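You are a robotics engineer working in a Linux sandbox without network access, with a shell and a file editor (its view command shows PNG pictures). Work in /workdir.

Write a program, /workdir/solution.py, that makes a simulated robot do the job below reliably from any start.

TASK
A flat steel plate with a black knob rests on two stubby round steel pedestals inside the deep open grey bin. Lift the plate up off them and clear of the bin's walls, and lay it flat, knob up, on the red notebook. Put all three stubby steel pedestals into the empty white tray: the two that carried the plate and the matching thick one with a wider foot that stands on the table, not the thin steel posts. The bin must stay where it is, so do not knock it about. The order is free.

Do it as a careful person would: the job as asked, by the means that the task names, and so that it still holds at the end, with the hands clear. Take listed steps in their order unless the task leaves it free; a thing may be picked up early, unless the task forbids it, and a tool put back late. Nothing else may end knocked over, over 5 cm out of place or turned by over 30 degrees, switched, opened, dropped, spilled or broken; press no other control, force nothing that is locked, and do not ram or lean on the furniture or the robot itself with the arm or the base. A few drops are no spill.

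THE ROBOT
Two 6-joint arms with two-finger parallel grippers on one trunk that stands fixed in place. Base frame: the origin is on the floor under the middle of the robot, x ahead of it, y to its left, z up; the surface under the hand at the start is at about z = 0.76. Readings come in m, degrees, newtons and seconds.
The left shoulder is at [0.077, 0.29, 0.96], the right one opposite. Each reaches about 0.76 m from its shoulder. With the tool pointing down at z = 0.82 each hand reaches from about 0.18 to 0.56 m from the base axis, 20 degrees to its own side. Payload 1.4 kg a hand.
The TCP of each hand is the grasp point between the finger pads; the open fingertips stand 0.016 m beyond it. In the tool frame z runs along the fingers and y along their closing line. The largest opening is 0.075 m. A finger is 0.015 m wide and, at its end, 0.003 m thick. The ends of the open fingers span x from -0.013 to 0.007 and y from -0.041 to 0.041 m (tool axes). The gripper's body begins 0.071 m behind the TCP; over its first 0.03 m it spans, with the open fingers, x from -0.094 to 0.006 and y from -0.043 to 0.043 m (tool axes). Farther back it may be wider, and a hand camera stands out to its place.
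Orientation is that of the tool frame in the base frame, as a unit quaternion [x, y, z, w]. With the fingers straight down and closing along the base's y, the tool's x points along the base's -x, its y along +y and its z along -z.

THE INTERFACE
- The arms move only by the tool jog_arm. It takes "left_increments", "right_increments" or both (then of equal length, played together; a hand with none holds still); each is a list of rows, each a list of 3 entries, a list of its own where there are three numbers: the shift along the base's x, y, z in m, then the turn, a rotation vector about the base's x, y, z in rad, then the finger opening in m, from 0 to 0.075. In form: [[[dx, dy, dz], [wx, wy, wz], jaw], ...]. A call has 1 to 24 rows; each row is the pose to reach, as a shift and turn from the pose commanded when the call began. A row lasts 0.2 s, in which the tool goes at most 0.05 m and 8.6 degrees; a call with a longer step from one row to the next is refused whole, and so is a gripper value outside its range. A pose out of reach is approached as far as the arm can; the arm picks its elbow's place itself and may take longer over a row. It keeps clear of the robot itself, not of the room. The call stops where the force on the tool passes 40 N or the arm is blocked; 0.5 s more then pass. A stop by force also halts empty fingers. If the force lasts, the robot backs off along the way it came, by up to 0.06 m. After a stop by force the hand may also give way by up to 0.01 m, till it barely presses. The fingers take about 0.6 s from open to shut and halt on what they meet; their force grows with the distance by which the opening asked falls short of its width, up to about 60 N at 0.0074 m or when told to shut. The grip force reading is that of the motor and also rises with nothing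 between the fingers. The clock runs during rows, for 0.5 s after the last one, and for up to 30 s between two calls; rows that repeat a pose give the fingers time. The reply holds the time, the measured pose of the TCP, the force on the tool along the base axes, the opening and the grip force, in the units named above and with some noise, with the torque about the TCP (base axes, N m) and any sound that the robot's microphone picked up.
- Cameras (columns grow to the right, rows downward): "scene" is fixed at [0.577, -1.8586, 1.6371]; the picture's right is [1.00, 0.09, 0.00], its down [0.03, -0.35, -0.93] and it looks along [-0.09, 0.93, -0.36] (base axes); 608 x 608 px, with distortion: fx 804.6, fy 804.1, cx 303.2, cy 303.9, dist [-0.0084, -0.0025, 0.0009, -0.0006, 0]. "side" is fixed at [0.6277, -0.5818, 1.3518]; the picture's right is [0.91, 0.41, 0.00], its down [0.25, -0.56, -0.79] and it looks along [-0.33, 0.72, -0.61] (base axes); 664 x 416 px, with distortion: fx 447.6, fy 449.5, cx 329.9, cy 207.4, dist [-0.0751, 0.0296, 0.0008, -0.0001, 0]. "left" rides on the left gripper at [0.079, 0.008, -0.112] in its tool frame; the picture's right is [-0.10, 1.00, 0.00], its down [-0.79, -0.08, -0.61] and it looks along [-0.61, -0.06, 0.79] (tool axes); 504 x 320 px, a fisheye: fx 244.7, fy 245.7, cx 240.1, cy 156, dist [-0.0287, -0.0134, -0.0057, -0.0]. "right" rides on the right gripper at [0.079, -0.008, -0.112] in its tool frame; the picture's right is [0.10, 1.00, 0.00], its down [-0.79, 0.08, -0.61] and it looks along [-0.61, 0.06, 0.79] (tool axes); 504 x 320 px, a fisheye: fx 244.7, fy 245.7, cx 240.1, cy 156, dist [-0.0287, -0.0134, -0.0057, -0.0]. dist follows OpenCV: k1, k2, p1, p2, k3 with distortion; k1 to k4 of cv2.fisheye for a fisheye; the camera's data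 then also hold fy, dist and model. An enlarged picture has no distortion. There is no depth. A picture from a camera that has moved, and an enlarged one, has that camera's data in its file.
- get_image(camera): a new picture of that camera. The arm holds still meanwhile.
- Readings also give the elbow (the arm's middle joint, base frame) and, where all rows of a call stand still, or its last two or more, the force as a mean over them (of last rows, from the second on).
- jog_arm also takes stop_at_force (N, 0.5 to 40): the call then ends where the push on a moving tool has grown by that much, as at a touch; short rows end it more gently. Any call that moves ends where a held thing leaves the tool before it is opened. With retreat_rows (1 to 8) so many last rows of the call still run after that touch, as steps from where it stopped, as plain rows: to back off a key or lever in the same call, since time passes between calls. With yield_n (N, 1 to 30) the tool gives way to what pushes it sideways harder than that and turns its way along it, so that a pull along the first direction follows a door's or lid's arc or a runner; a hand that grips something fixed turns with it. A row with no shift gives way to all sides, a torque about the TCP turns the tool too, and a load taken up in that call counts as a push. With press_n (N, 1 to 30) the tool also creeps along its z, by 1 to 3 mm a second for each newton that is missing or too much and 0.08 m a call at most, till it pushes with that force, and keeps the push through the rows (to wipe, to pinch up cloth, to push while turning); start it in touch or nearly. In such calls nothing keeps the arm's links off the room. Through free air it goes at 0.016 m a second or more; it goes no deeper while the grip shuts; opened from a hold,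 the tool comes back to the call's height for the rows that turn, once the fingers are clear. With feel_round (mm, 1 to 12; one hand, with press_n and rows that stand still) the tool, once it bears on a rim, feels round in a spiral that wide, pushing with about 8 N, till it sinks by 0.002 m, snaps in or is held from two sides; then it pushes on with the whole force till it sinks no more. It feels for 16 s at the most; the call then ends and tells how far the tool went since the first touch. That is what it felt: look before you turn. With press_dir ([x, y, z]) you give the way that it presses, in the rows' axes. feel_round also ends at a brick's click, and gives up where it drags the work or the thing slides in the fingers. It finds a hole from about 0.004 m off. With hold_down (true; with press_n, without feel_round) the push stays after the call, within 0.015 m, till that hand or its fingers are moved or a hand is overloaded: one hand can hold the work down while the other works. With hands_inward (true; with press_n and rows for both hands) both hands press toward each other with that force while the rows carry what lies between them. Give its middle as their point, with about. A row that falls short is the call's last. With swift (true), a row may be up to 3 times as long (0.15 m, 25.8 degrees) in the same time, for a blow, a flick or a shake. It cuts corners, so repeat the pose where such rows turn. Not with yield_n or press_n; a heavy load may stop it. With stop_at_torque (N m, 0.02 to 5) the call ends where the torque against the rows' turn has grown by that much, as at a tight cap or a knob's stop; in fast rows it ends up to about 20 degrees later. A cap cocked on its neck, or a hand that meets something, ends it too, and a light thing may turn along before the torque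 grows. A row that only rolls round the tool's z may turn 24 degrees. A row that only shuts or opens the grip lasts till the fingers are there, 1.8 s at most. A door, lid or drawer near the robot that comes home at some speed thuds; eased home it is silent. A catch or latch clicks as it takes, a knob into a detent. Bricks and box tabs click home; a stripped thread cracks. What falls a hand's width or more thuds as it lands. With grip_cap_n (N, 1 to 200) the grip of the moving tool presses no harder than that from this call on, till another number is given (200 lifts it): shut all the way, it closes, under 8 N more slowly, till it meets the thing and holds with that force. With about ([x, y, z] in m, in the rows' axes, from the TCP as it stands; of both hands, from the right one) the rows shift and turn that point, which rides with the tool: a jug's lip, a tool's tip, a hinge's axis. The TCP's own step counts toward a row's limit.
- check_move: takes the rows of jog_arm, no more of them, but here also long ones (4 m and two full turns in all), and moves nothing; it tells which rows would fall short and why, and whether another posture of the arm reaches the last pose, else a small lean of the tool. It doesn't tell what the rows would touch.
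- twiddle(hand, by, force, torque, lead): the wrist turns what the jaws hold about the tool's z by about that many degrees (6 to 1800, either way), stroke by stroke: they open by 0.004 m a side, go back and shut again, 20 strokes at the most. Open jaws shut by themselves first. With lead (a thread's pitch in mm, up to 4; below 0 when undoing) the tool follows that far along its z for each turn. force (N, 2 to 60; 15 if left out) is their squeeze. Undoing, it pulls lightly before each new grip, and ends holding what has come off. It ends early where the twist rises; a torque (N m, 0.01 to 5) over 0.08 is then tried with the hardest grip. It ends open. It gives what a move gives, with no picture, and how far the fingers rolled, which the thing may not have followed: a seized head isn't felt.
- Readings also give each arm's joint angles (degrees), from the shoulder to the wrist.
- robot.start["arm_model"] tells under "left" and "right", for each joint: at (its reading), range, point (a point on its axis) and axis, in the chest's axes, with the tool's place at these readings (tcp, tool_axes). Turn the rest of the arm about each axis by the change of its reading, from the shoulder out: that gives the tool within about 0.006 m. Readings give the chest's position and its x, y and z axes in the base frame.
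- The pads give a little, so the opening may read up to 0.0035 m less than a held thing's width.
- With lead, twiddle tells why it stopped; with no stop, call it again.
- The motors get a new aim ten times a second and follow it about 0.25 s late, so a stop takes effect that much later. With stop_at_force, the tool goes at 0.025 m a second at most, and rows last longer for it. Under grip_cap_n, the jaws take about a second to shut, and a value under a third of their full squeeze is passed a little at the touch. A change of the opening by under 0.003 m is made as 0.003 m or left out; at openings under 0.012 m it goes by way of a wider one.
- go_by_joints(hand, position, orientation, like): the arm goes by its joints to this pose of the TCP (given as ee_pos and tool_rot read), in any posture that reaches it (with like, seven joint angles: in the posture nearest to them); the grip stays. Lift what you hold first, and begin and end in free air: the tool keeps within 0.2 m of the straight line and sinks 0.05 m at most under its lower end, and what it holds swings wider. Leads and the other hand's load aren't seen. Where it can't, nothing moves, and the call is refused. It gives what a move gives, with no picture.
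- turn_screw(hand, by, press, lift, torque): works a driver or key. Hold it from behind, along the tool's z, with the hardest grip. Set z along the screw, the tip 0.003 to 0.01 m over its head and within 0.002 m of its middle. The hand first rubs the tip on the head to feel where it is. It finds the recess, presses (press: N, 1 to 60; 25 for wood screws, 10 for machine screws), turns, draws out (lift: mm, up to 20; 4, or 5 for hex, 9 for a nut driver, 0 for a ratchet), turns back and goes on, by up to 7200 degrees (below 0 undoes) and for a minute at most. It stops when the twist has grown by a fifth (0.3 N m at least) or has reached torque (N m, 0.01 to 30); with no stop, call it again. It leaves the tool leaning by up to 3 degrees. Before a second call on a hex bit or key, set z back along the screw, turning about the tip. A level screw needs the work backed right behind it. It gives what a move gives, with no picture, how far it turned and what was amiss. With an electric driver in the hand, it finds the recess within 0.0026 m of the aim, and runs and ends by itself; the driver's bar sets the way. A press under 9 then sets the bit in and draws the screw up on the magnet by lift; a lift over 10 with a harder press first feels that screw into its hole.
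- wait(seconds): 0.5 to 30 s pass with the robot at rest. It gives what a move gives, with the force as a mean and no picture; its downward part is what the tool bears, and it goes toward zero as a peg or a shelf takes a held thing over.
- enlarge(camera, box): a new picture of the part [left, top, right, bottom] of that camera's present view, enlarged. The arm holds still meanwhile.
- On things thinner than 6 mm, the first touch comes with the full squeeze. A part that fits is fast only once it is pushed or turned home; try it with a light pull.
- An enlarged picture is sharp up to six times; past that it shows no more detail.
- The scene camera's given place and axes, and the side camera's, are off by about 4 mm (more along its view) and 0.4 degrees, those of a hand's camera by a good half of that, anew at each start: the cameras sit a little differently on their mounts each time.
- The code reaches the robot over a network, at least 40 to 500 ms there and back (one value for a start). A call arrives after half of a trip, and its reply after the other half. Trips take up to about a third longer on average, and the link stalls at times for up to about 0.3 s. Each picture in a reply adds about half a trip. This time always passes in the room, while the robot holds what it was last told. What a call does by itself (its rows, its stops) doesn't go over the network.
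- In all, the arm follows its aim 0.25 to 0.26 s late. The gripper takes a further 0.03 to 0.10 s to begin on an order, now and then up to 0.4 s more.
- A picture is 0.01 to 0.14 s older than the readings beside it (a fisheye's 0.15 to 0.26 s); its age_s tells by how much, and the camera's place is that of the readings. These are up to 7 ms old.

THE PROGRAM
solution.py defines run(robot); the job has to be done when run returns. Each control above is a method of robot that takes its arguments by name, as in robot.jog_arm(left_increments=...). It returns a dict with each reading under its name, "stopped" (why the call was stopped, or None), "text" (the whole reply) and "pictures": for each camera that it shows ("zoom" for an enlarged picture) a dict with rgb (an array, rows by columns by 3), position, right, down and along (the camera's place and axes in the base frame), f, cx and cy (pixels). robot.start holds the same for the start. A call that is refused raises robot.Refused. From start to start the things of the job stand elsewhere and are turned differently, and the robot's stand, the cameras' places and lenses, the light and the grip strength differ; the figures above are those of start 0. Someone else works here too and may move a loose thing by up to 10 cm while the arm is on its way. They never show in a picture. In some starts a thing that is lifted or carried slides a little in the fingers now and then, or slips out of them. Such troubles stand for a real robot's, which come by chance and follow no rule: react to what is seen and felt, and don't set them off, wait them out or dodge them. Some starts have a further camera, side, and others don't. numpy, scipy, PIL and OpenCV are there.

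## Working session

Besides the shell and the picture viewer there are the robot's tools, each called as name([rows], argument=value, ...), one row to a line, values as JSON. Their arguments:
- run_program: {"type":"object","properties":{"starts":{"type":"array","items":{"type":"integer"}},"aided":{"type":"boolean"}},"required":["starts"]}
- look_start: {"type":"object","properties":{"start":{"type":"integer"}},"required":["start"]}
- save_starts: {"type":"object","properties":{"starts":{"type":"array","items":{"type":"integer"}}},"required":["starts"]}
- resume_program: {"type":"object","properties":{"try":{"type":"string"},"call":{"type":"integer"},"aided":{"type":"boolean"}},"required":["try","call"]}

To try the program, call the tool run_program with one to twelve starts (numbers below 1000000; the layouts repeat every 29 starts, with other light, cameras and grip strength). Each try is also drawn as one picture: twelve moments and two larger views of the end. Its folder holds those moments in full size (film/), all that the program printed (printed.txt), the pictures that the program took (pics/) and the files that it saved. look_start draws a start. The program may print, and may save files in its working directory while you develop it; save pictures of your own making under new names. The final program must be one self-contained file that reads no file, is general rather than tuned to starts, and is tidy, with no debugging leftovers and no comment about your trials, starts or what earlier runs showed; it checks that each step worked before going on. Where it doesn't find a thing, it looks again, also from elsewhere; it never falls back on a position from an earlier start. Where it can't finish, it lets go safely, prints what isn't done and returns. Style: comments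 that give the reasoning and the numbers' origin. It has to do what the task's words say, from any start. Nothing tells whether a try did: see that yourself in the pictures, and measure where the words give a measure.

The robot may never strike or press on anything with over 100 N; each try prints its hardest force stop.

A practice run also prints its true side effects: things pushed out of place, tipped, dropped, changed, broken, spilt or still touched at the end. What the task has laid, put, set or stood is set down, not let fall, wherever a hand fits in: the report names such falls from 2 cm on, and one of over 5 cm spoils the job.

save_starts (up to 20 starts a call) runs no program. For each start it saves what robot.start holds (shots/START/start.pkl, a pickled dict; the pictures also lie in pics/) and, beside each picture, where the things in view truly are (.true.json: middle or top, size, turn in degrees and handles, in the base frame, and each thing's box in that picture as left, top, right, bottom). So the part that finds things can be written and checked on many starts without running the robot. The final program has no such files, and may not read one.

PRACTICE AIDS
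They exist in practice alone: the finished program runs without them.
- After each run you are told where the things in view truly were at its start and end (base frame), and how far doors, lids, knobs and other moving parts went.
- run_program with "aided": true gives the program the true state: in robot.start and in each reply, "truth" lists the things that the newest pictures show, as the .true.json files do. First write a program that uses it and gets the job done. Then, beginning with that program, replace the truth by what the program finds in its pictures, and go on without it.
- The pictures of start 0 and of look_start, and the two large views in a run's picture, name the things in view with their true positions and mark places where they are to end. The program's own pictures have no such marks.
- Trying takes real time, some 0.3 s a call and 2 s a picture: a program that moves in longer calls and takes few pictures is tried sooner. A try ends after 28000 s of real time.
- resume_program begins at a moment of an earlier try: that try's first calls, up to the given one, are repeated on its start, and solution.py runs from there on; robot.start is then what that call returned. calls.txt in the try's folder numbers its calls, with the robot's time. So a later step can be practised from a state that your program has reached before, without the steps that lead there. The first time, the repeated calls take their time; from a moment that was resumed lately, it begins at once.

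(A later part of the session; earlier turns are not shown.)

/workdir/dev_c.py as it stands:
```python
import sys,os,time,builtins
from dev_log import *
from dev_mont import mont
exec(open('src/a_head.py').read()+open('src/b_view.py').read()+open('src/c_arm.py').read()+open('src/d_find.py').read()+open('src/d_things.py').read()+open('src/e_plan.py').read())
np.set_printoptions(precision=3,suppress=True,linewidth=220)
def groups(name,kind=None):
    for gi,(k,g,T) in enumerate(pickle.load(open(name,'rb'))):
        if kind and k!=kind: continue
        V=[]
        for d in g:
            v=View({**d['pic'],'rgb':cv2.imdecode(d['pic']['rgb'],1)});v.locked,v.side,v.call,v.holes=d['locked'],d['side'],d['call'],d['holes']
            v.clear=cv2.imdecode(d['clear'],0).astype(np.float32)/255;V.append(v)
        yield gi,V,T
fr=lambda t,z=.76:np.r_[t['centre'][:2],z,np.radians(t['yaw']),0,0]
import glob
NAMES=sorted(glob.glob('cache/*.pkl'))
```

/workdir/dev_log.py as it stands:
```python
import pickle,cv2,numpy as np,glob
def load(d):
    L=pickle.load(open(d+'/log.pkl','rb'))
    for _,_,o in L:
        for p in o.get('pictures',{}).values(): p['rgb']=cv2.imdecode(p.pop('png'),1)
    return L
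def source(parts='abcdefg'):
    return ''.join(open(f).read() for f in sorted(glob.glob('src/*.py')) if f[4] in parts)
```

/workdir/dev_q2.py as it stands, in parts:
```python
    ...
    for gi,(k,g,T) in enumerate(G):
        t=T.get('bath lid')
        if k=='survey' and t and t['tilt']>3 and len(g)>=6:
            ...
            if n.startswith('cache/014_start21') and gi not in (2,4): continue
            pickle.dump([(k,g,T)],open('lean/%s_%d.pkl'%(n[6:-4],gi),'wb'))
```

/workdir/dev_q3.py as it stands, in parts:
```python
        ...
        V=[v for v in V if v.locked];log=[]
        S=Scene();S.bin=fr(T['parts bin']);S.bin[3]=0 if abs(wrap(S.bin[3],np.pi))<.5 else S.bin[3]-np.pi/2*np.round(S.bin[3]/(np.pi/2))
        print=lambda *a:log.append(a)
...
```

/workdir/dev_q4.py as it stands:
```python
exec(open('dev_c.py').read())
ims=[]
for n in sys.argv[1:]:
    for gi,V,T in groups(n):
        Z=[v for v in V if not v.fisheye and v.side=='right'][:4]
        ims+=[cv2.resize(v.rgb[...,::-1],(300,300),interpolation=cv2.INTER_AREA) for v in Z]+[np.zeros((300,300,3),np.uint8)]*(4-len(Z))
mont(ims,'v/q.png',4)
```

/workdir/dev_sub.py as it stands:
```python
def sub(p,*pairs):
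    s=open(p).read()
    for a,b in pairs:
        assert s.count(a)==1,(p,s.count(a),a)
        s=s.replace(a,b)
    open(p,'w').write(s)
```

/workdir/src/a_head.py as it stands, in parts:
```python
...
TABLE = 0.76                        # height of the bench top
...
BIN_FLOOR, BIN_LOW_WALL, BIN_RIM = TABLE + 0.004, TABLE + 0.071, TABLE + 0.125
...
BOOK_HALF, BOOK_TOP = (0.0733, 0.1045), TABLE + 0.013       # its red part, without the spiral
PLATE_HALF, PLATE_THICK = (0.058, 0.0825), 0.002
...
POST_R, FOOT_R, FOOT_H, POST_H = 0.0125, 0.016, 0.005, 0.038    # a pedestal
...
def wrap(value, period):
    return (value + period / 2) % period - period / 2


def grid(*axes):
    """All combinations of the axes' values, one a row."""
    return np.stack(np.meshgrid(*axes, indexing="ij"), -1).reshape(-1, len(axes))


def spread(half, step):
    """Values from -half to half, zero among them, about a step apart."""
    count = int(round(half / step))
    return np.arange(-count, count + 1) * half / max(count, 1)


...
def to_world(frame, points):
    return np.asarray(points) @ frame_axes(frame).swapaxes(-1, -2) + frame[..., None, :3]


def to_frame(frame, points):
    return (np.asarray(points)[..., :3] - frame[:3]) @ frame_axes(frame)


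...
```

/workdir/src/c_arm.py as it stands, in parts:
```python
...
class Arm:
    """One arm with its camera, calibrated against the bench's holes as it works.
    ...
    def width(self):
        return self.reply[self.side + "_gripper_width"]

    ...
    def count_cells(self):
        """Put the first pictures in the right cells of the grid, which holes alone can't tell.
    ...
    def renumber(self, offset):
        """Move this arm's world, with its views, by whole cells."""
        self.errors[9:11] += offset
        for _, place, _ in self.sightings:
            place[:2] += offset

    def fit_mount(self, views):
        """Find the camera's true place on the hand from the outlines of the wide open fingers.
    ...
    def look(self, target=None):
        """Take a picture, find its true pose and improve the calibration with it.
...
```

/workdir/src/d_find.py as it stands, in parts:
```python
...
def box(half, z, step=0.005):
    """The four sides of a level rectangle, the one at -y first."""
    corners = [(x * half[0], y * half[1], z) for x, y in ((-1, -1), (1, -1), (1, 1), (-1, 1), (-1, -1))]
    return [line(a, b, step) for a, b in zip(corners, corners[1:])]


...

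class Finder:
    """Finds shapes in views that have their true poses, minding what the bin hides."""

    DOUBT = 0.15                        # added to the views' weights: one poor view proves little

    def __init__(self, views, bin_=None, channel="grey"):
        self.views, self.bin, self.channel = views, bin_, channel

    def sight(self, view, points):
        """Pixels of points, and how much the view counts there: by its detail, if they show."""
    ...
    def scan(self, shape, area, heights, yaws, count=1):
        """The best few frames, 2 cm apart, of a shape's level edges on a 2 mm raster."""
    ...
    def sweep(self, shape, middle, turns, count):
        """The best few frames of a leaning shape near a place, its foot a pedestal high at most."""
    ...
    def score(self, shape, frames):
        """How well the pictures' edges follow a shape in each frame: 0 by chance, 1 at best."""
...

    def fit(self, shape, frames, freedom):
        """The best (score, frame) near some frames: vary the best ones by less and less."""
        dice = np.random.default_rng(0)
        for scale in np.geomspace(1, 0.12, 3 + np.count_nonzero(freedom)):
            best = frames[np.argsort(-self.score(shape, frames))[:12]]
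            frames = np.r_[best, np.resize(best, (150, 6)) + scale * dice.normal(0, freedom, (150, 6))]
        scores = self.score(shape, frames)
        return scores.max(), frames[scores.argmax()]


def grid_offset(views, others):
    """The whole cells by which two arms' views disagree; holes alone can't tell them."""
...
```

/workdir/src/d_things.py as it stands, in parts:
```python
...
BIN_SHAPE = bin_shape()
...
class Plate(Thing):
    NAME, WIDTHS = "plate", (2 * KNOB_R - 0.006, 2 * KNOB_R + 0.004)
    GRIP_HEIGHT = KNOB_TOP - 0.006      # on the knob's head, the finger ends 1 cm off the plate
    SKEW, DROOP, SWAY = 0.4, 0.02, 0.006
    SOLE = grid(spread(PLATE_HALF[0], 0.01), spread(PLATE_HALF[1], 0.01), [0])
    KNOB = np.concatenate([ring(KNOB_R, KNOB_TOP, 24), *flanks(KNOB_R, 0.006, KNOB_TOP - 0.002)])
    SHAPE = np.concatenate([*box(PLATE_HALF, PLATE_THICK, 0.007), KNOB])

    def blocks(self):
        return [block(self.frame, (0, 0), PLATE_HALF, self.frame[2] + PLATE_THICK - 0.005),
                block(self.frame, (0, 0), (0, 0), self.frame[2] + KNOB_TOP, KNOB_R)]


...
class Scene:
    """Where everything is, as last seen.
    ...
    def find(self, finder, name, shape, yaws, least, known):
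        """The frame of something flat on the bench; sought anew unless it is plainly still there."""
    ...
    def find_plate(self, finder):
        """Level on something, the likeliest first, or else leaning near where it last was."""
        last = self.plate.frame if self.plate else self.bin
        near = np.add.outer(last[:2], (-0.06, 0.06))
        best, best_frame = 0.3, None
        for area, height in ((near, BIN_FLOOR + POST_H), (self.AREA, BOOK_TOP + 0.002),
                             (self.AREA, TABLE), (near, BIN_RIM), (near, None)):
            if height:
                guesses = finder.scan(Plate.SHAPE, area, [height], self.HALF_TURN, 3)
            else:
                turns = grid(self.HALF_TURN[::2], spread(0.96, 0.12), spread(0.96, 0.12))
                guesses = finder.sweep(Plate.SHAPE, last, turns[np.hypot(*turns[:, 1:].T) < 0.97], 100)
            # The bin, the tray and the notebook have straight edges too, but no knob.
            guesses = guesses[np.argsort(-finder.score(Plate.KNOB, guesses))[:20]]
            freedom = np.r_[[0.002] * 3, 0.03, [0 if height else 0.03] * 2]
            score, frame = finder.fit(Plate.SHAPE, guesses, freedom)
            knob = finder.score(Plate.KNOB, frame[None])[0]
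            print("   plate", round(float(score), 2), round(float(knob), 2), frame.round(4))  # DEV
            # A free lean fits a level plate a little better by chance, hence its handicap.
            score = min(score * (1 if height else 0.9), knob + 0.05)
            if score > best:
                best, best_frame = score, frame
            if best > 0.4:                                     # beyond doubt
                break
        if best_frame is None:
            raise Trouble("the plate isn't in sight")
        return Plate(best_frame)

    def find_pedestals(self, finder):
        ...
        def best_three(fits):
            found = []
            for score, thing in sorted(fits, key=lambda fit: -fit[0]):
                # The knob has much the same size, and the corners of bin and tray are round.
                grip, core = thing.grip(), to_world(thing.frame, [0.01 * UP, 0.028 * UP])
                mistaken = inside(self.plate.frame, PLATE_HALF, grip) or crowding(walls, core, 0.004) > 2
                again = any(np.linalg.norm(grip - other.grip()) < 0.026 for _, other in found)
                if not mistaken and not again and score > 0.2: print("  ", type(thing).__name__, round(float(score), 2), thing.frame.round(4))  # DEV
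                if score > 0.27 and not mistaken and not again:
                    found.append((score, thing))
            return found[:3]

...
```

View /workdir/v/q.png

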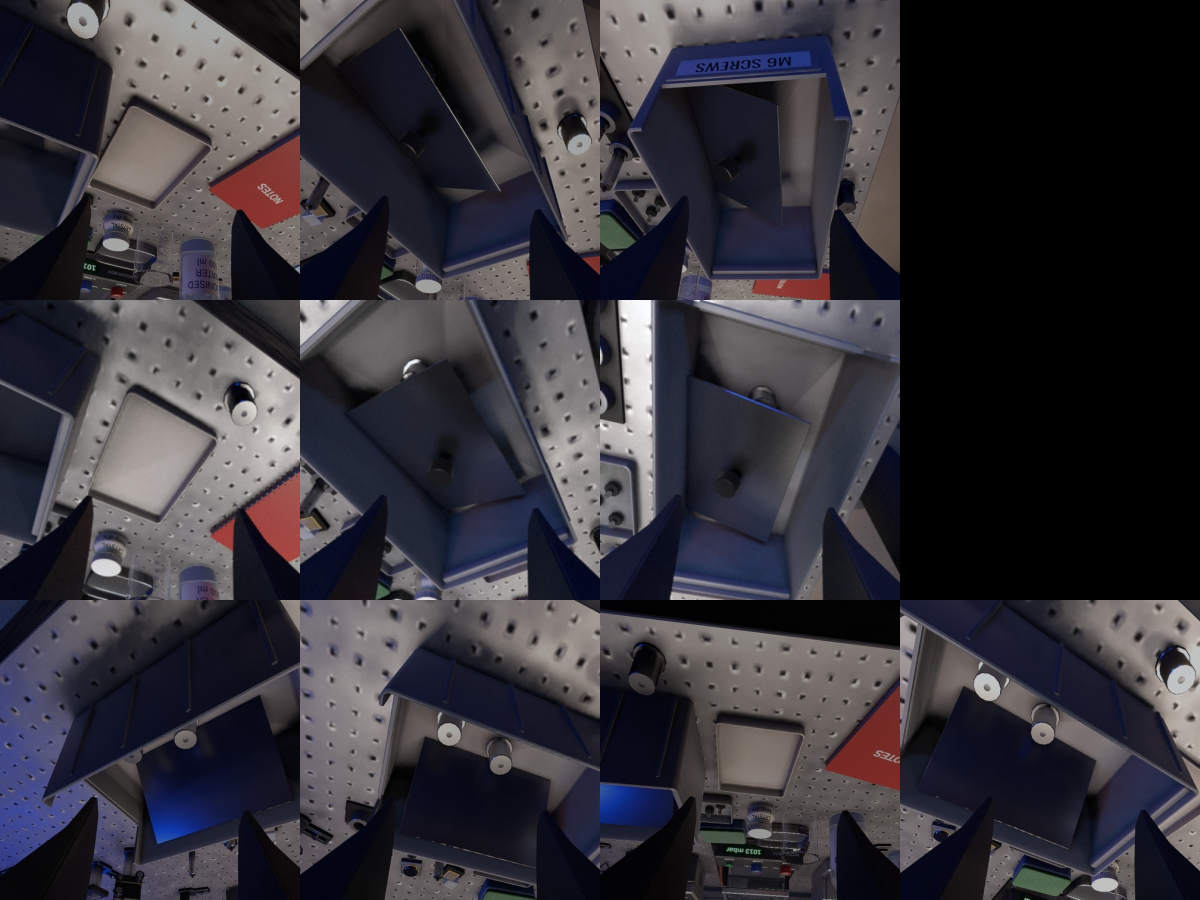

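```bash
cd /workdir && export OMP_NUM_THREADS=1 OPENBLAS_NUM_THREADS=1 && cat > dev_q5.py <<'E'
"""views of a final-build run from its pics folder -> lean/*.pkl for the surveys (robot's frame, no truth)"""
import sys,json,glob,os,builtins
from dev_log import *
exec(source('abcd'))
print=lambda *a,**k:None
d,ref=sys.argv[1:3]
start=load(ref)[0][2]
calls={int(l.split()[0]):l.split()[3] for l in open(d+'/calls.txt')}
files=sorted(glob.glob(d+'/pics/*.json'),key=lambda f:int(os.path.basename(f).split('_')[0]))
P=[]
for f in files:
    n,c=os.path.basename(f)[:-5].split('_')[:2]
    if int(n)==0: continue
    p=json.load(open(f));p['rgb']=cv2.imread(f[:-5]+'.png')[...,::-1].copy();P.append((int(n),c,p))
class R:
    def get_image(s,camera): return {'pictures':{camera:P[s.i][2]}}
    def enlarge(s,camera,box): return {'pictures':{'zoom':P[s.i+1][2]}}
r=R();r.start=start;arms={s:Arm(r,s) for s in('left','right')}
looks=[];N={'left':0,'right':0};V={'left':[],'right':[]}
for i,(n,c,p) in enumerate(P):
    if c not in arms: continue
    z=i+1<len(P) and P[i+1][1]=='zoom';a=arms[c];r.i=i
    hover=not z and len(looks)>=8 and not (c=='left' and looks[-1][1]=='left' and looks[-1][3])
    a.reply={**a.reply,c+'_gripper_width':.041 if hover else .075}
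    vs=a.look(np.array([.5,0,.76]) if z else None);looks.append((n,c,vs,z,hover))
    if len(looks)<=8:
        N[c]+=1;V[c]+=vs if len(vs[0].holes) else []
        if N[c]==4: a.fit_mount(V[c]);a.count_cells()
        if len(looks)==8: arms['left'].renumber(grid_offset(V['right'],V['left']))
    if len(looks)>int(sys.argv[3]): break
G=[[]]
for k,l in enumerate(looks):
    if l[4]: G.append([]);continue
    if len(G[-1])==8: G.append([])
    G[-1].append(l)
G=[g for g in G if len(g)==8]
for gi,g in enumerate(G):
    V=[v for l in g for v in l[2]]
    f=Scene().find(Finder(V),'bin',BIN_SHAPE,[0],.2,None)
    builtins.print(gi,[l[0] for l in g],f[:4].round(3))
    T={'parts bin':dict(centre=f[:3],yaw=0),'bath lid':dict(centre=np.zeros(3),tilt=-1)}
    out=[dict(pic=dict(rgb=cv2.imencode('.png',v.rgb)[1],position=v.place,right=v.axes[:,0],down=v.axes[:,1],along=v.axes[:,2],f=v.focal[0],fy=v.focal[1],cx=v.centre[0],cy=v.centre[1],model='fisheye' if v.fisheye else '',dist=v.dist),clear=cv2.imencode('.png',(v.clear*255).astype(np.uint8))[1],locked=len(l[2][0].holes)>0,side=l[1],call=l[0],holes=v.holes,jaw=.075) for l in g for v in l[2]]
    if gi: pickle.dump([('survey',out,T)],open('lean/%s_%d.pkl'%(os.path.basename(d),gi),'wb'))
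E
python3 dev_q5.py runs/022_start102 runs/023_start102 42 & python3 dev_q5.py runs/022_start109 runs/023_start109 60; wait
```

```text
0 [4, 7, 10, 14, 17, 20, 23, 27] [ 0.462 -0.187  0.76   0.001]
1 [51, 54, 58, 61, 65, 70, 73, 77] [ 0.462 -0.188  0.76   0.   ]
2 [81, 84, 87, 91, 94, 99, 102, 105] [ 0.462 -0.188  0.76  -0.002]
3 [110, 113, 116, 119, 123, 127, 131, 134] [ 0.462 -0.188  0.76  -0.002]
4 [193, 196, 200, 203, 206, 210, 213, 217] [ 0.462 -0.188  0.76  -0.001]
0 [4, 6, 10, 14, 17, 20, 23, 27] [ 0.538 -0.113  0.76  -0.   ]
1 [58, 61, 65, 68, 72, 77, 80, 84] [ 0.538 -0.114  0.76  -0.002]
2 [88, 91, 94, 98, 101, 106, 109, 112] [ 0.538 -0.114  0.76   0.001]
3 [116, 119, 122, 125, 129, 133, 136, 140] [ 0.538 -0.117  0.76  -0.002]
4 [166, 169, 173, 176, 179, 183, 186, 190] [ 0.538 -0.114  0.76  -0.001]
5 [194, 197, 200, 203, 206, 211, 214, 217] [ 0.537 -0.114  0.76  -0.001]
6 [273, 276, 279, 282, 285, 290, 293, 296] [ 0.537 -0.113  0.76   0.001]
```

```bash
cd /workdir && export OMP_NUM_THREADS=1 OPENBLAS_NUM_THREADS=1 && rm lean/022_start102_4.pkl lean/022_start109_6.pkl; cat > dev_q6.py <<'E'
"""cache the sweep's guesses"""
exec(open('dev_c.py').read())
for n in sys.argv[1:]:
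    for gi,V,T in groups(n):
        V=[v for v in V if v.locked]
        print=lambda *a:None
        S=Scene();b=fr(T['parts bin']);b[3]=0
        S.bin=S.find(Finder(V),'bin',BIN_SHAPE,[0],.1,b)
        F=Finder(V,S.bin)
        turns = grid(S.HALF_TURN[::2], spread(0.96, 0.12), spread(0.96, 0.12))
        G=F.sweep(Plate.SHAPE,S.bin,turns[np.hypot(*turns[:, 1:].T) < 0.97],100000)
        pickle.dump((S.bin,G),open(n[:-4]+'.sweep','wb'))
E
L=($(ls lean/*.pkl)); python3 dev_q6.py ${L[@]:0:12} & python3 dev_q6.py ${L[@]:12}; wait; python3 dev_q4.py lean/022_start102_1.pkl lean/022_start109_1.pkl lean/022_start109_4.pkl
```

```text
(no output)
```

View /workdir/v/q.png

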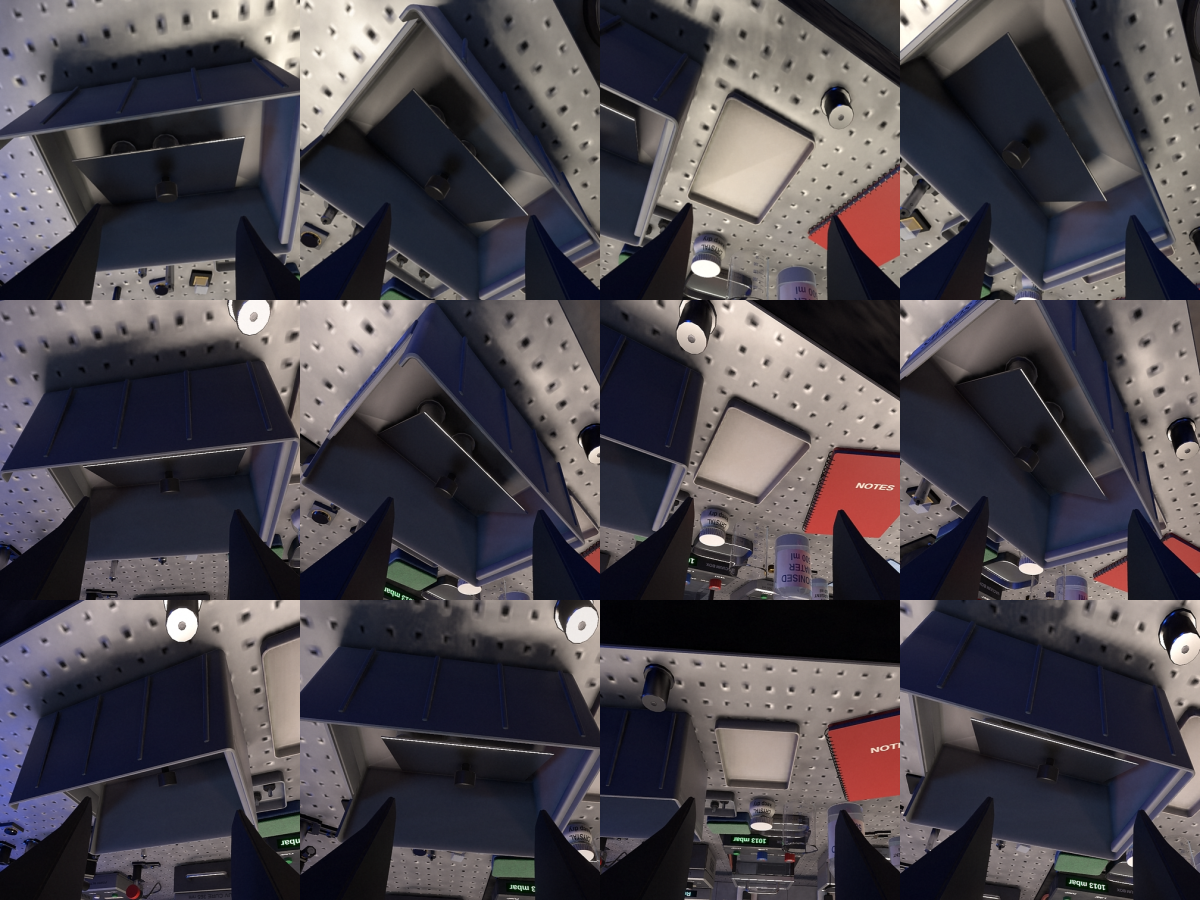

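```bash
cd /workdir && export OMP_NUM_THREADS=1 OPENBLAS_NUM_THREADS=1 && cat > dev_q7.py <<'E'
exec(open('dev_c.py').read())
OUT=np.concatenate(box(PLATE_HALF, PLATE_THICK, 0.007))
for n in sys.argv[1:]:
    for gi,V,T in groups(n):
        V=[v for v in V if v.locked]
        b,G=pickle.load(open(n[:-4]+'.sweep','rb'));F=Finder(V,b);G=G[-100:]
        G=G[np.argsort(-F.score(Plate.KNOB,G))[:20]]
        fre=np.r_[[0.002] * 3, 0.03,.03,.03]
        s,f=F.fit(Plate.SHAPE,G,fre);row=['now %.2f %.2f'%(s,F.score(Plate.KNOB,f[None])[0])]
        seen=[]
        for g in G:
            if any(np.linalg.norm(g[:3]-h[:3])<.012 for h in seen): continue
            seen.append(g)
            s,f=F.fit(Plate.SHAPE,g[None],fre);c=to_frame(b,f)
            row.append('%.2f k%.2f o%.2f (%.0f %.0f %.0f) %.0f°'%(s,F.score(Plate.KNOB,f[None])[0],F.score(OUT,f[None])[0],*(1e3*c),np.degrees(np.hypot(*f[4:]))))
            if len(seen)==3: break
        print(n[5:-4],' | '.join(row),flush=True)
E
L=($(ls lean/*.pkl)); python3 dev_q7.py ${L[@]:0:12} > /tmp/a & python3 dev_q7.py ${L[@]:12} > /tmp/b; wait; cat /tmp/a /tmp/b
```

```text
008_start3_12 now 0.57 0.60 | 0.57 k0.60 o0.54 (1 -19 33) 21° | 0.37 k0.45 o0.31 (2 -21 20) 15° | 0.30 k0.40 o0.23 (1 -10 25) 10°
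008_start3_2 now 0.50 0.42 | 0.46 k0.44 o0.47 (-19 -4 37) 37° | 0.33 k0.39 o0.29 (-20 -3 38) 32° | 0.24 k0.47 o0.13 (-26 5 23) 21°
008_start3_3 now 0.50 0.49 | 0.44 k0.53 o0.39 (-17 -4 40) 43° | 0.32 k0.44 o0.25 (-25 -4 34) 20°
009_start8_2 now 0.41 0.37 | 0.39 k0.37 o0.39 (-19 -6 37) 36° | 0.29 k0.34 o0.27 (-22 -10 37) 27° | 0.25 k0.36 o0.19 (-24 -8 33) 22°
009_start8_3 now 0.47 0.40 | 0.47 k0.40 o0.51 (-19 -7 36) 36° | 0.32 k0.42 o0.28 (-23 -7 33) 26°
013_start11_2 now 0.48 0.50 | 0.28 k0.51 o0.17 (-18 1 35) 38° | 0.46 k0.48 o0.44 (-20 -3 39) 36° | 0.20 k0.34 o0.14 (-30 2 30) 10°
013_start15_2 now 0.37 0.33 | 0.36 k0.34 o0.37 (14 19 39) 19° | 0.12 k0.13 o0.12 (50 11 104) 56° | 0.21 k0.08 o0.23 (63 -28 55) 45°
013_start15_3 now 0.37 0.33 | 0.37 k0.33 o0.40 (14 19 38) 20° | 0.23 k0.21 o0.24 (8 20 18) 15° | 0.14 k0.12 o0.15 (-7 -54 58) 43°
013_start15_4 now 0.38 0.40 | 0.41 k0.40 o0.41 (14 19 38) 20° | 0.25 k0.28 o0.23 (13 23 16) 10° | 0.22 k0.25 o0.21 (16 23 11) 5°
013_start15_5 now 0.37 0.32 | 0.37 k0.31 o0.41 (15 19 38) 20° | 0.24 k0.24 o0.24 (21 23 21) 5° | 0.20 k0.12 o0.25 (51 -63 118) 46°
013_start15_6 now 0.36 0.33 | 0.36 k0.32 o0.39 (14 18 38) 20° | 0.22 k0.13 o0.28 (11 11 50) 21° | 0.16 k0.10 o0.20 (5 29 27) 15°
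014_start21_2 now 0.30 0.56 | 0.26 k0.44 o0.14 (-8 1 16) 9° | 0.30 k0.55 o0.12 (-2 -49 15) 2° | 0.16 k0.15 o0.17 (-9 -10 38) 10°
014_start21_4 now 0.28 0.56 | 0.26 k0.47 o0.10 (-9 5 17) 9°
021_start21_2 now 0.33 0.31 | 0.35 k0.31 o0.38 (19 -11 35) 34° | 0.15 k0.18 o0.13 (43 -81 56) 52° | 0.16 k0.13 o0.18 (-10 -31 45) 16°
021_start21_3 now 0.36 0.29 | 0.19 k0.28 o0.17 (-57 4 16) 10° | 0.22 k0.23 o0.21 (-26 5 41) 21° | 0.36 k0.27 o0.41 (20 -11 35) 35°
022_start102_1 now 0.38 0.24 | 0.38 k0.25 o0.44 (19 -3 37) 35° | 0.17 k0.25 o0.12 (90 -58 71) 47° | 0.20 k0.11 o0.25 (12 -3 17) 16°
022_start102_2 now 0.36 0.25 | 0.36 k0.24 o0.42 (19 -2 37) 35° | 0.19 k0.14 o0.22 (-9 -13 56) 23° | 0.19 k0.12 o0.24 (-9 1 51) 19°
022_start102_3 now 0.40 0.26 | 0.41 k0.26 o0.48 (20 -2 37) 34° | 0.17 k0.16 o0.18 (32 -4 34) 12° | 0.21 k0.15 o0.24 (15 -4 31) 20°
022_start109_1 now 0.34 0.19 | 0.34 k0.27 o0.39 (17 10 38) 36° | 0.19 k0.21 o0.19 (-24 7 30) 23° | 0.20 k0.19 o0.21 (-25 -4 39) 27°
022_start109_2 now 0.33 0.23 | 0.21 k0.36 o0.19 (77 24 86) 57° | 0.19 k0.18 o0.19 (-32 24 5) 5° | 0.14 k0.30 o0.10 (70 25 93) 44°
022_start109_3 now 0.36 0.28 | 0.36 k0.29 o0.40 (19 14 37) 34° | 0.18 k0.14 o0.20 (-26 -5 45) 30° | 0.20 k0.15 o0.21 (-24 -1 36) 25°
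022_start109_4 now 0.33 0.24 | 0.19 k0.19 o0.19 (79 9 87) 52° | 0.16 k0.11 o0.17 (-69 31 75) 32° | 0.26 k0.19 o0.27 (-19 10 19) 17°
022_start109_5 now 0.35 0.30 | 0.21 k0.39 o0.17 (75 27 88) 47° | 0.20 k0.24 o0.19 (-23 9 35) 25° | 0.36 k0.29 o0.40 (19 18 38) 34°
```

```bash
cd /workdir && export OMP_NUM_THREADS=1 OPENBLAS_NUM_THREADS=1 && cat > dev_q8.py <<'E'
exec(open('dev_c.py').read())
OUT=np.concatenate(box(PLATE_HALF, PLATE_THICK, 0.007))
def refine(rate,frames,freedom):
    dice = np.random.default_rng(0)
    for scale in np.geomspace(1, 0.12, 3 + np.count_nonzero(freedom)):
        best = frames[np.argsort(-rate(frames))[:12]]
        frames = np.r_[best, np.resize(best, (150, 6)) + scale * dice.normal(0, freedom, (150, 6))]
    scores = rate(frames)
    return scores.max(), frames[scores.argmax()]
for n in sys.argv[1:]:
    for gi,V,T in groups(n):
        V=[v for v in V if v.locked]
        b,G=pickle.load(open(n[:-4]+'.sweep','rb'));F=Finder(V,b);G=G[-100:]
        fre=np.r_[[0.002] * 3, 0.03,.03,.03];row=[]
        ok=lambda f:(F.score(OUT,f),F.score(Plate.KNOB,f))
        def r1(f): o,k=ok(f);return np.minimum(o,k+.12)
        def r2(f): o,k=ok(f);return np.sqrt(np.maximum(o,0)*np.maximum(k,0))
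        def r3(f): o,k=ok(f);return (o+k)/2-.3*abs(o-k-.12)
        for r in (r1,r2,r3):
            s,f=refine(r,G,fre);c=to_frame(b,f);o,k=ok(f[None])
            e=1e3*np.linalg.norm(to_world(f,[[0,0,.014]])[0]-T['bath lid']['centre']) if T['bath lid']['tilt']>0 else 0
            row.append('%.2f k%.2f o%.2f (%.0f %.0f %.0f) %.0f° e%.1f'%(s,k[0],o[0],*(1e3*c),np.degrees(np.hypot(*f[4:])),e))
        print(n[5:-4],' | '.join(row),flush=True)
E
L=($(ls lean/*.pkl)); python3 dev_q8.py ${L[@]:0:12} > /tmp/a & python3 dev_q8.py ${L[@]:12} > /tmp/b; wait; cat /tmp/a /tmp/b
```

```text
008_start3_12 0.55 k0.56 o0.55 (1 -19 34) 21° e0.5 | 0.57 k0.60 o0.54 (1 -19 33) 21° e1.0 | 0.52 k0.60 o0.54 (1 -19 33) 21° e0.8
008_start3_2 0.54 k0.42 o0.54 (-20 -4 37) 36° e0.9 | 0.48 k0.44 o0.52 (-20 -4 37) 36° e1.1 | 0.48 k0.42 o0.54 (-20 -4 37) 35° e0.8
008_start3_3 0.53 k0.45 o0.53 (-19 -4 35) 35° e1.4 | 0.50 k0.48 o0.51 (-19 -4 37) 36° e0.9 | 0.48 k0.47 o0.53 (-20 -4 36) 35° e1.1
009_start8_2 0.45 k0.35 o0.45 (-19 -6 35) 36° e1.9 | 0.41 k0.39 o0.43 (-19 -5 35) 37° e2.8 | 0.40 k0.36 o0.45 (-18 -6 35) 35° e1.8
009_start8_3 0.51 k0.39 o0.51 (-19 -6 36) 36° e1.5 | 0.45 k0.41 o0.50 (-19 -7 36) 36° e1.4 | 0.45 k0.39 o0.51 (-19 -7 36) 36° e1.5
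013_start11_2 0.47 k0.48 o0.47 (-20 -3 37) 35° e1.4 | 0.48 k0.50 o0.46 (-20 -2 37) 35° e1.7 | 0.44 k0.47 o0.48 (-20 -2 37) 35° e1.6
013_start15_2 0.41 k0.31 o0.41 (14 20 39) 20° e1.7 | 0.36 k0.34 o0.37 (14 19 38) 21° e1.3 | 0.35 k0.30 o0.41 (14 20 39) 20° e1.6
013_start15_3 0.40 k0.28 o0.40 (14 20 40) 21° e1.9 | 0.36 k0.34 o0.39 (14 19 38) 20° e0.8 | 0.35 k0.29 o0.41 (14 20 39) 21° e1.2
013_start15_4 0.40 k0.31 o0.40 (15 20 40) 19° e2.9 | 0.40 k0.40 o0.40 (14 20 38) 20° e1.6 | 0.37 k0.40 o0.41 (14 19 38) 21° e1.8
013_start15_5 0.41 k0.30 o0.41 (15 19 38) 20° e0.5 | 0.36 k0.31 o0.41 (15 19 38) 20° e0.2 | 0.36 k0.30 o0.42 (15 19 38) 20° e0.7
013_start15_6 0.40 k0.28 o0.40 (15 19 38) 21° e0.6 | 0.36 k0.33 o0.39 (14 18 39) 20° e1.4 | 0.34 k0.32 o0.39 (14 18 38) 20° e1.0
014_start21_2 0.22 k0.11 o0.22 (-10 -1 19) 7° e63.4 | 0.27 k0.41 o0.18 (-9 0 15) 10° e61.6 | 0.19 k0.40 o0.18 (-9 0 14) 9° e62.3
014_start21_4 0.21 k0.09 o0.22 (14 51 7) 2° e70.3 | 0.24 k0.50 o0.11 (-10 -1 16) 6° e62.9 | 0.16 k0.09 o0.23 (14 51 7) 2° e70.8
021_start21_2 0.43 k0.31 o0.43 (19 -11 36) 34° e2.0 | 0.36 k0.32 o0.41 (19 -11 36) 34° e1.7 | 0.36 k0.31 o0.42 (19 -12 36) 34° e1.5
021_start21_3 0.40 k0.28 o0.40 (20 -11 35) 35° e1.8 | 0.34 k0.28 o0.41 (20 -11 36) 35° e1.3 | 0.34 k0.28 o0.41 (20 -11 36) 35° e1.4
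022_start102_1 0.39 k0.27 o0.39 (20 -3 36) 33° e0.0 | 0.34 k0.26 o0.43 (19 -3 37) 34° e0.0 | 0.33 k0.26 o0.43 (19 -3 37) 34° e0.0
022_start102_2 0.39 k0.27 o0.39 (19 -2 38) 36° e0.0 | 0.32 k0.26 o0.40 (19 -2 37) 35° e0.0 | 0.33 k0.26 o0.39 (19 -2 38) 37° e0.0
022_start102_3 0.40 k0.29 o0.40 (20 -3 37) 34° e0.0 | 0.35 k0.27 o0.46 (20 -2 37) 34° e0.0 | 0.35 k0.28 o0.42 (20 -3 36) 34° e0.0
022_start109_1 0.38 k0.26 o0.39 (17 10 38) 36° e0.0 | 0.32 k0.29 o0.35 (19 10 37) 34° e0.0 | 0.33 k0.27 o0.38 (18 10 38) 35° e0.0
022_start109_2 0.35 k0.23 o0.36 (19 11 38) 36° e0.0 | 0.30 k0.26 o0.34 (19 11 38) 33° e0.0 | 0.30 k0.24 o0.37 (18 11 38) 36° e0.0
022_start109_3 0.40 k0.28 o0.40 (18 14 37) 34° e0.0 | 0.34 k0.29 o0.39 (19 14 37) 34° e0.0 | 0.34 k0.28 o0.40 (18 14 37) 34° e0.0
022_start109_4 0.35 k0.23 o0.36 (17 18 38) 37° e0.0 | 0.31 k0.27 o0.35 (19 18 38) 33° e0.0 | 0.30 k0.26 o0.36 (21 18 36) 32° e0.0
022_start109_5 0.38 k0.26 o0.38 (19 17 38) 34° e0.0 | 0.34 k0.31 o0.37 (19 18 38) 34° e0.0 | 0.33 k0.29 o0.39 (19 18 38) 34° e0.0
```

```bash
cd /workdir && export OMP_NUM_THREADS=1 OPENBLAS_NUM_THREADS=1 && rm -rf src_old4 && cp -r src src_old4 && python3 - <<'E'
from dev_sub import sub
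sub('src/d_find.py',
('''    def fit(self, shape, frames, freedom):
        """The best (score, frame) near some frames: vary the best ones by less and less."""
        dice = np.random.default_rng(0)
        for scale in np.geomspace(1, 0.12, 3 + np.count_nonzero(freedom)):
            best = frames[np.argsort(-self.score(shape, frames))[:12]]
            frames = np.r_[best, np.resize(best, (150, 6)) + scale * dice.normal(0, freedom, (150, 6))]
        scores = self.score(shape, frames)
        return scores.max(), frames[scores.argmax()]
''','''    def fit(self, shape, frames, freedom):
        return refine(lambda frames: self.score(shape, frames), frames, freedom)
'''),
('''class Finder:
''','''def refine(rate, frames, freedom):
    """The best (score, frame) near some frames: vary the best ones by less and less."""
    dice = np.random.default_rng(0)
    for scale in np.geomspace(1, 0.12, 3 + np.count_nonzero(freedom)):
        best = frames[np.argsort(-rate(frames))[:12]]
        frames = np.r_[best, np.resize(best, (150, 6)) + scale * dice.normal(0, freedom, (150, 6))]
    scores = rate(frames)
    return scores.max(), frames[scores.argmax()]


class Finder:
'''))
sub('src/d_things.py',
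('''    SHAPE = np.concatenate([*box(PLATE_HALF, PLATE_THICK, 0.007), KNOB])
''','''    OUTLINE = np.concatenate(box(PLATE_HALF, PLATE_THICK, 0.007))
    SHAPE = np.r_[OUTLINE, KNOB]
'''),
('''        last = self.plate.frame if self.plate else self.bin
        near = np.add.outer(last[:2], (-0.06, 0.06))
        best, best_frame = 0.3, None
''','''        def rate(frames):
            # The bin, the tray and the notebook have straight edges too, and a pedestal may
            # pass for the knob: both parts must fit.  The black knob has the fainter edges.
            return np.minimum(finder.score(Plate.OUTLINE, frames), finder.score(Plate.KNOB, frames) + 0.12)

        last = self.plate.frame if self.plate else self.bin
        near = np.add.outer(last[:2], (-0.06, 0.06))
        best, best_frame = 0.29, None
'''),
('''            # The bin, the tray and the notebook have straight edges too, but no knob.
            guesses = guesses[np.argsort(-finder.score(Plate.KNOB, guesses))[:20]]
            freedom = np.r_[[0.002] * 3, 0.03, [0 if height else 0.03] * 2]
            score, frame = finder.fit(Plate.SHAPE, guesses, freedom)
            knob = finder.score(Plate.KNOB, frame[None])[0]
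            print("   plate", round(float(score), 2), round(float(knob), 2), frame.round(4))  # DEV
            # A free lean fits a level plate a little better by chance, hence its handicap.
            score = min(score * (1 if height else 0.9), knob + 0.05)
''','''            score, frame = refine(rate, guesses, np.r_[[0.002] * 3, 0.03, [0 if height else 0.03] * 2])
            print("   plate", round(float(score), 2), round(float(finder.score(Plate.KNOB, frame[None])[0]), 2), frame.round(4))  # DEV
            # A free lean fits a level plate a little better by chance, hence its handicap.
            score *= 1 if height else 0.9
'''))
E
cat > dev_q9.py <<'E'
"""level plates: score and error of each hypothesis, new against old"""
exec(open('dev_c.py').read())
OLD={'__name__':'old'};exec(''.join(open('src_old4/'+f).read() for f in('a_head.py','b_view.py','c_arm.py','d_find.py','d_things.py','e_plan.py')),OLD);OLD['print']=lambda *a:None
for n in sys.argv[1:]:
    seen=[];cnt={}
    for gi,V,T in groups(n,'survey'):
        t=T.get('bath lid');V=[v for v in V if v.locked]
        if not t or t['tilt']>1 or len(V)<9: continue
        key=tuple(np.round(t['centre'],2));cnt[key]=cnt.get(key,0)+1
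        if cnt[key] not in(1,4): continue
        log=[];print=lambda *a:log.append(a)
        S=Scene();b=fr(T['parts bin']);b[3]=0;S.bin=S.find(Finder(V),'bin',BIN_SHAPE,[0],.1,b);F=Finder(V,S.bin)
        S.plate=Plate(np.r_[t['centre'],0,0,0])
        def rate(fs): return np.minimum(F.score(Plate.OUTLINE,fs),F.score(Plate.KNOB,fs)+.12)
        near=np.add.outer(S.plate.frame[:2],(-.06,.06));R=[]
        for area,h in((near,BIN_FLOOR+POST_H),(S.AREA,BOOK_TOP+.002),(S.AREA,TABLE),(near,BIN_RIM)):
            g=F.scan(Plate.SHAPE,area,[h],S.HALF_TURN,3);fre=np.r_[[.002]*3,.03,0,0]
            R.append((refine(rate,g,fre),F.fit(Plate.SHAPE,g,fre)))
        err=lambda f:(1e3*np.linalg.norm(f[:2]-t['centre'][:2]),1e3*(f[2]+.014-t['centre'][2]),np.degrees(wrap(f[3]-np.radians(t['yaw'])+np.pi/2,np.pi)))
        k=int(np.argmax([r[0][0] for r in R]));wrong=[r[0][0] for r in R if err(r[0][1])[0]>5 or abs(err(r[0][1])[1])>5]
        builtins.print(n[6:-4],gi,k,'%.2f %.2f'%(R[k][0][0],max(wrong,default=0)),'%.1f %.1f %.1f'%err(R[k][0][1]),'%.1f %.1f %.1f'%err(R[k][1][1]),flush=True)
E
L=($(ls cache/01*.pkl cache/02*.pkl)); (timeout 570 python3 dev_q9.py ${L[@]:0:10} > /tmp/a & timeout 570 python3 dev_q9.py ${L[@]:10} > /tmp/b; wait); python3 - <<'E'
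import numpy as np
R=[l.split() for f in('/tmp/a','/tmp/b') for l in open(f)]
A=np.array([r[2:] for r in R],float);print(len(A))
np.set_printoptions(precision=2,suppress=True,linewidth=200)
for k in range(3):
    B=A[A[:,0]==k]
    if len(B): print(k,len(B),'score min/med',B[:,1].min(),np.median(B[:,1]),'wrong max',B[:,2].max(),'new rms',np.sqrt((B[:,3:6]**2).mean(0)),'max',abs(B[:,3:6]).max(0),'old rms',np.sqrt((B[:,6:]**2).mean(0)),'max',abs(B[:,6:]).max(0))
for r,a in zip(R,A):
    if a[1]<.41 or a[2]>.28: print(*r)
E
```

```text
70
0 19 score min/med 0.54 0.6 wrong max 0.3 new rms [0.97 0.86 0.13] max [1.2 2.3 0.4] old rms [0.88 0.82 0.11] max [1.1 2.2 0.3]
1 48 score min/med 0.41 0.5 wrong max 0.37 new rms [0.91 0.87 0.37] max [1.6 1.9 1. ] old rms [0.81 0.75 0.42] max [1.4 1.7 1.2]
2 3 score min/med 0.37 0.38 wrong max 0.31 new rms [0.52 0.72 0.34] max [0.6 1.2 0.5] old rms [0.81 1.02 0.29] max [1.  1.4 0.4]
010_start0 2 1 0.53 0.32 0.7 0.7 0.3 0.8 0.6 0.6
011_start10 8 1 0.46 0.29 1.3 1.0 0.6 1.3 0.5 0.7
011_start4 2 1 0.54 0.33 1.4 0.5 0.2 1.3 0.7 0.1
011_start5 2 1 0.54 0.36 0.7 0.5 -0.2 0.6 0.3 -0.1
011_start7 2 1 0.57 0.31 0.4 0.6 -0.0 0.4 0.7 0.1
011_start7 4 1 0.48 0.37 1.3 0.7 0.1 0.1 -0.5 -0.2
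011_start7 10 1 0.48 0.33 0.2 -0.3 -0.1 0.2 -0.1 -0.2
011_start8 2 1 0.56 0.29 0.5 0.4 0.1 0.7 0.2 0.2
011_start8 10 1 0.50 0.29 1.2 -1.1 0.8 1.0 -1.2 1.2
011_start9 10 1 0.48 0.34 0.6 -0.3 -0.6 0.3 -0.4 -0.5
013_start11 4 2 0.37 0.28 0.3 1.2 -0.5 0.7 1.4 -0.4
013_start11 6 1 0.54 0.31 0.7 0.7 -0.3 0.7 0.6 -0.3
013_start11 8 1 0.49 0.31 0.8 -1.9 0.2 1.1 0.6 -0.4
013_start11 14 1 0.49 0.33 1.3 0.8 -0.3 1.3 0.7 -0.4
013_start16 0 0 0.60 0.29 1.1 0.3 -0.0 0.9 0.7 -0.2
013_start16 10 1 0.50 0.29 0.5 -1.3 -0.3 0.4 -1.0 -0.2
014_start19 0 0 0.63 0.30 0.9 0.8 0.2 0.8 0.5 0.1
014_start19 10 1 0.54 0.33 0.4 -0.9 -0.0 0.7 -0.5 -0.2
014_start23 4 1 0.53 0.29 0.7 0.7 -0.1 0.7 0.6 -0.2
014_start23 12 1 0.45 0.33 1.5 -0.7 0.3 1.1 -0.4 0.3
021_start21 7 2 0.38 0.31 0.6 0.3 -0.1 1.0 0.6 -0.1
021_start21 17 1 0.50 0.30 1.6 1.6 0.1 1.4 1.3 0.2
```

```bash
cd /workdir && export OMP_NUM_THREADS=1 OPENBLAS_NUM_THREADS=1 && python3 - <<'E'
from dev_sub import sub
sub('src/d_things.py',
('''            score, frame = refine(rate, guesses, np.r_[[0.002] * 3, 0.03, [0 if height else 0.03] * 2])
            print("   plate", round(float(score), 2), round(float(finder.score(Plate.KNOB, frame[None])[0]), 2), frame.round(4))  # DEV
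            # A free lean fits a level plate a little better by chance, hence its handicap.
            score *= 1 if height else 0.9
''','''            freedom = np.r_[[0.002] * 3, 0.03, [0 if height else 0.03] * 2]
            # The last fit is to all edges alike, lest a knob be made up from stray ones.
            _, frame = finder.fit(Plate.SHAPE, refine(rate, guesses, freedom)[1][None], freedom)
            # A free lean fits a level plate a little better by chance, hence its handicap.
            score = rate(frame[None])[0] * (1 if height else 0.9)
            print("   plate", round(float(score), 2), round(float(finder.score(Plate.KNOB, frame[None])[0]), 2), frame.round(4))  # DEV
'''))
sub('dev_q9.py',("R.append((refine(rate,g,fre),F.fit(Plate.SHAPE,g,fre)))","f=F.fit(Plate.SHAPE,refine(rate,g,fre)[1][None],fre)[1];R.append(((rate(f[None])[0],f),(0,f)))"),
("wrong=[r[0][0] for r in R if err(r[0][1])[0]>5 or abs(err(r[0][1])[1])>5]","wrong=[r[0][0] for r in R if err(r[0][1])[0]>25]"))
E
L=($(ls cache/01*.pkl cache/02*.pkl)); (timeout 570 python3 dev_q9.py ${L[@]:0:10} > /tmp/a & timeout 570 python3 dev_q9.py ${L[@]:10} > /tmp/b; wait); cat > dev_q10.py <<'E'
import numpy as np
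R=[l.split() for f in('/tmp/a','/tmp/b') for l in open(f)]
A=np.array([r[2:] for r in R],float);print(len(A))
np.set_printoptions(precision=2,suppress=True,linewidth=200)
for k in range(3):
    B=A[A[:,0]==k]
    if len(B): print(k,len(B),'score min/med',B[:,1].min(),np.median(B[:,1]),'wrong max',B[:,2].max(),'new rms',np.sqrt((B[:,3:6]**2).mean(0)),'max',abs(B[:,3:6]).max(0))
for r,a in zip(R,A):
    if a[1]<.41 or a[2]>.22: print(*r[:8])
E
python3 dev_q10.py
```

```text
70
0 19 score min/med 0.52 0.6 wrong max 0.21 new rms [0.87 0.86 0.09] max [1.  2.5 0.1]
1 47 score min/med 0.41 0.49 wrong max 0.36 new rms [0.82 0.81 0.4 ] max [1.5 2.  0.9]
2 4 score min/med 0.36 0.4 wrong max 0.28 new rms [0.71 0.82 0.25] max [1.  1.3 0.4]
010_start0 4 1 0.51 0.24 0.4 0.6 0.4
011_start4 4 1 0.48 0.24 0.6 1.0 0.5
011_start5 2 1 0.54 0.36 0.7 0.5 -0.2
011_start8 2 1 0.56 0.30 0.6 0.3 0.1
011_start8 10 1 0.50 0.24 0.9 -1.1 0.9
011_start9 10 1 0.48 0.23 0.3 -0.3 -0.5
013_start11 4 2 0.36 0.28 0.7 1.3 -0.4
013_start11 14 1 0.49 0.26 1.2 0.6 -0.2
013_start14 8 1 0.50 0.23 1.0 1.9 0.9
013_start16 14 1 0.47 0.26 0.6 1.3 -0.0
013_start16 19 1 0.48 0.25 0.7 1.1 0.0
013_start17 12 1 0.49 0.27 0.3 0.6 -0.4
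014_start19 10 1 0.54 0.23 0.4 -0.7 -0.4
014_start23 6 1 0.45 0.24 1.5 -0.4 0.4
014_start23 12 1 0.45 0.32 1.0 -0.3 0.4
021_start21 7 2 0.37 0.20 1.0 0.9 -0.0
021_start21 9 1 0.57 0.26 0.4 0.4 -0.3
021_start21 17 1 0.50 0.29 1.5 1.6 0.0
```

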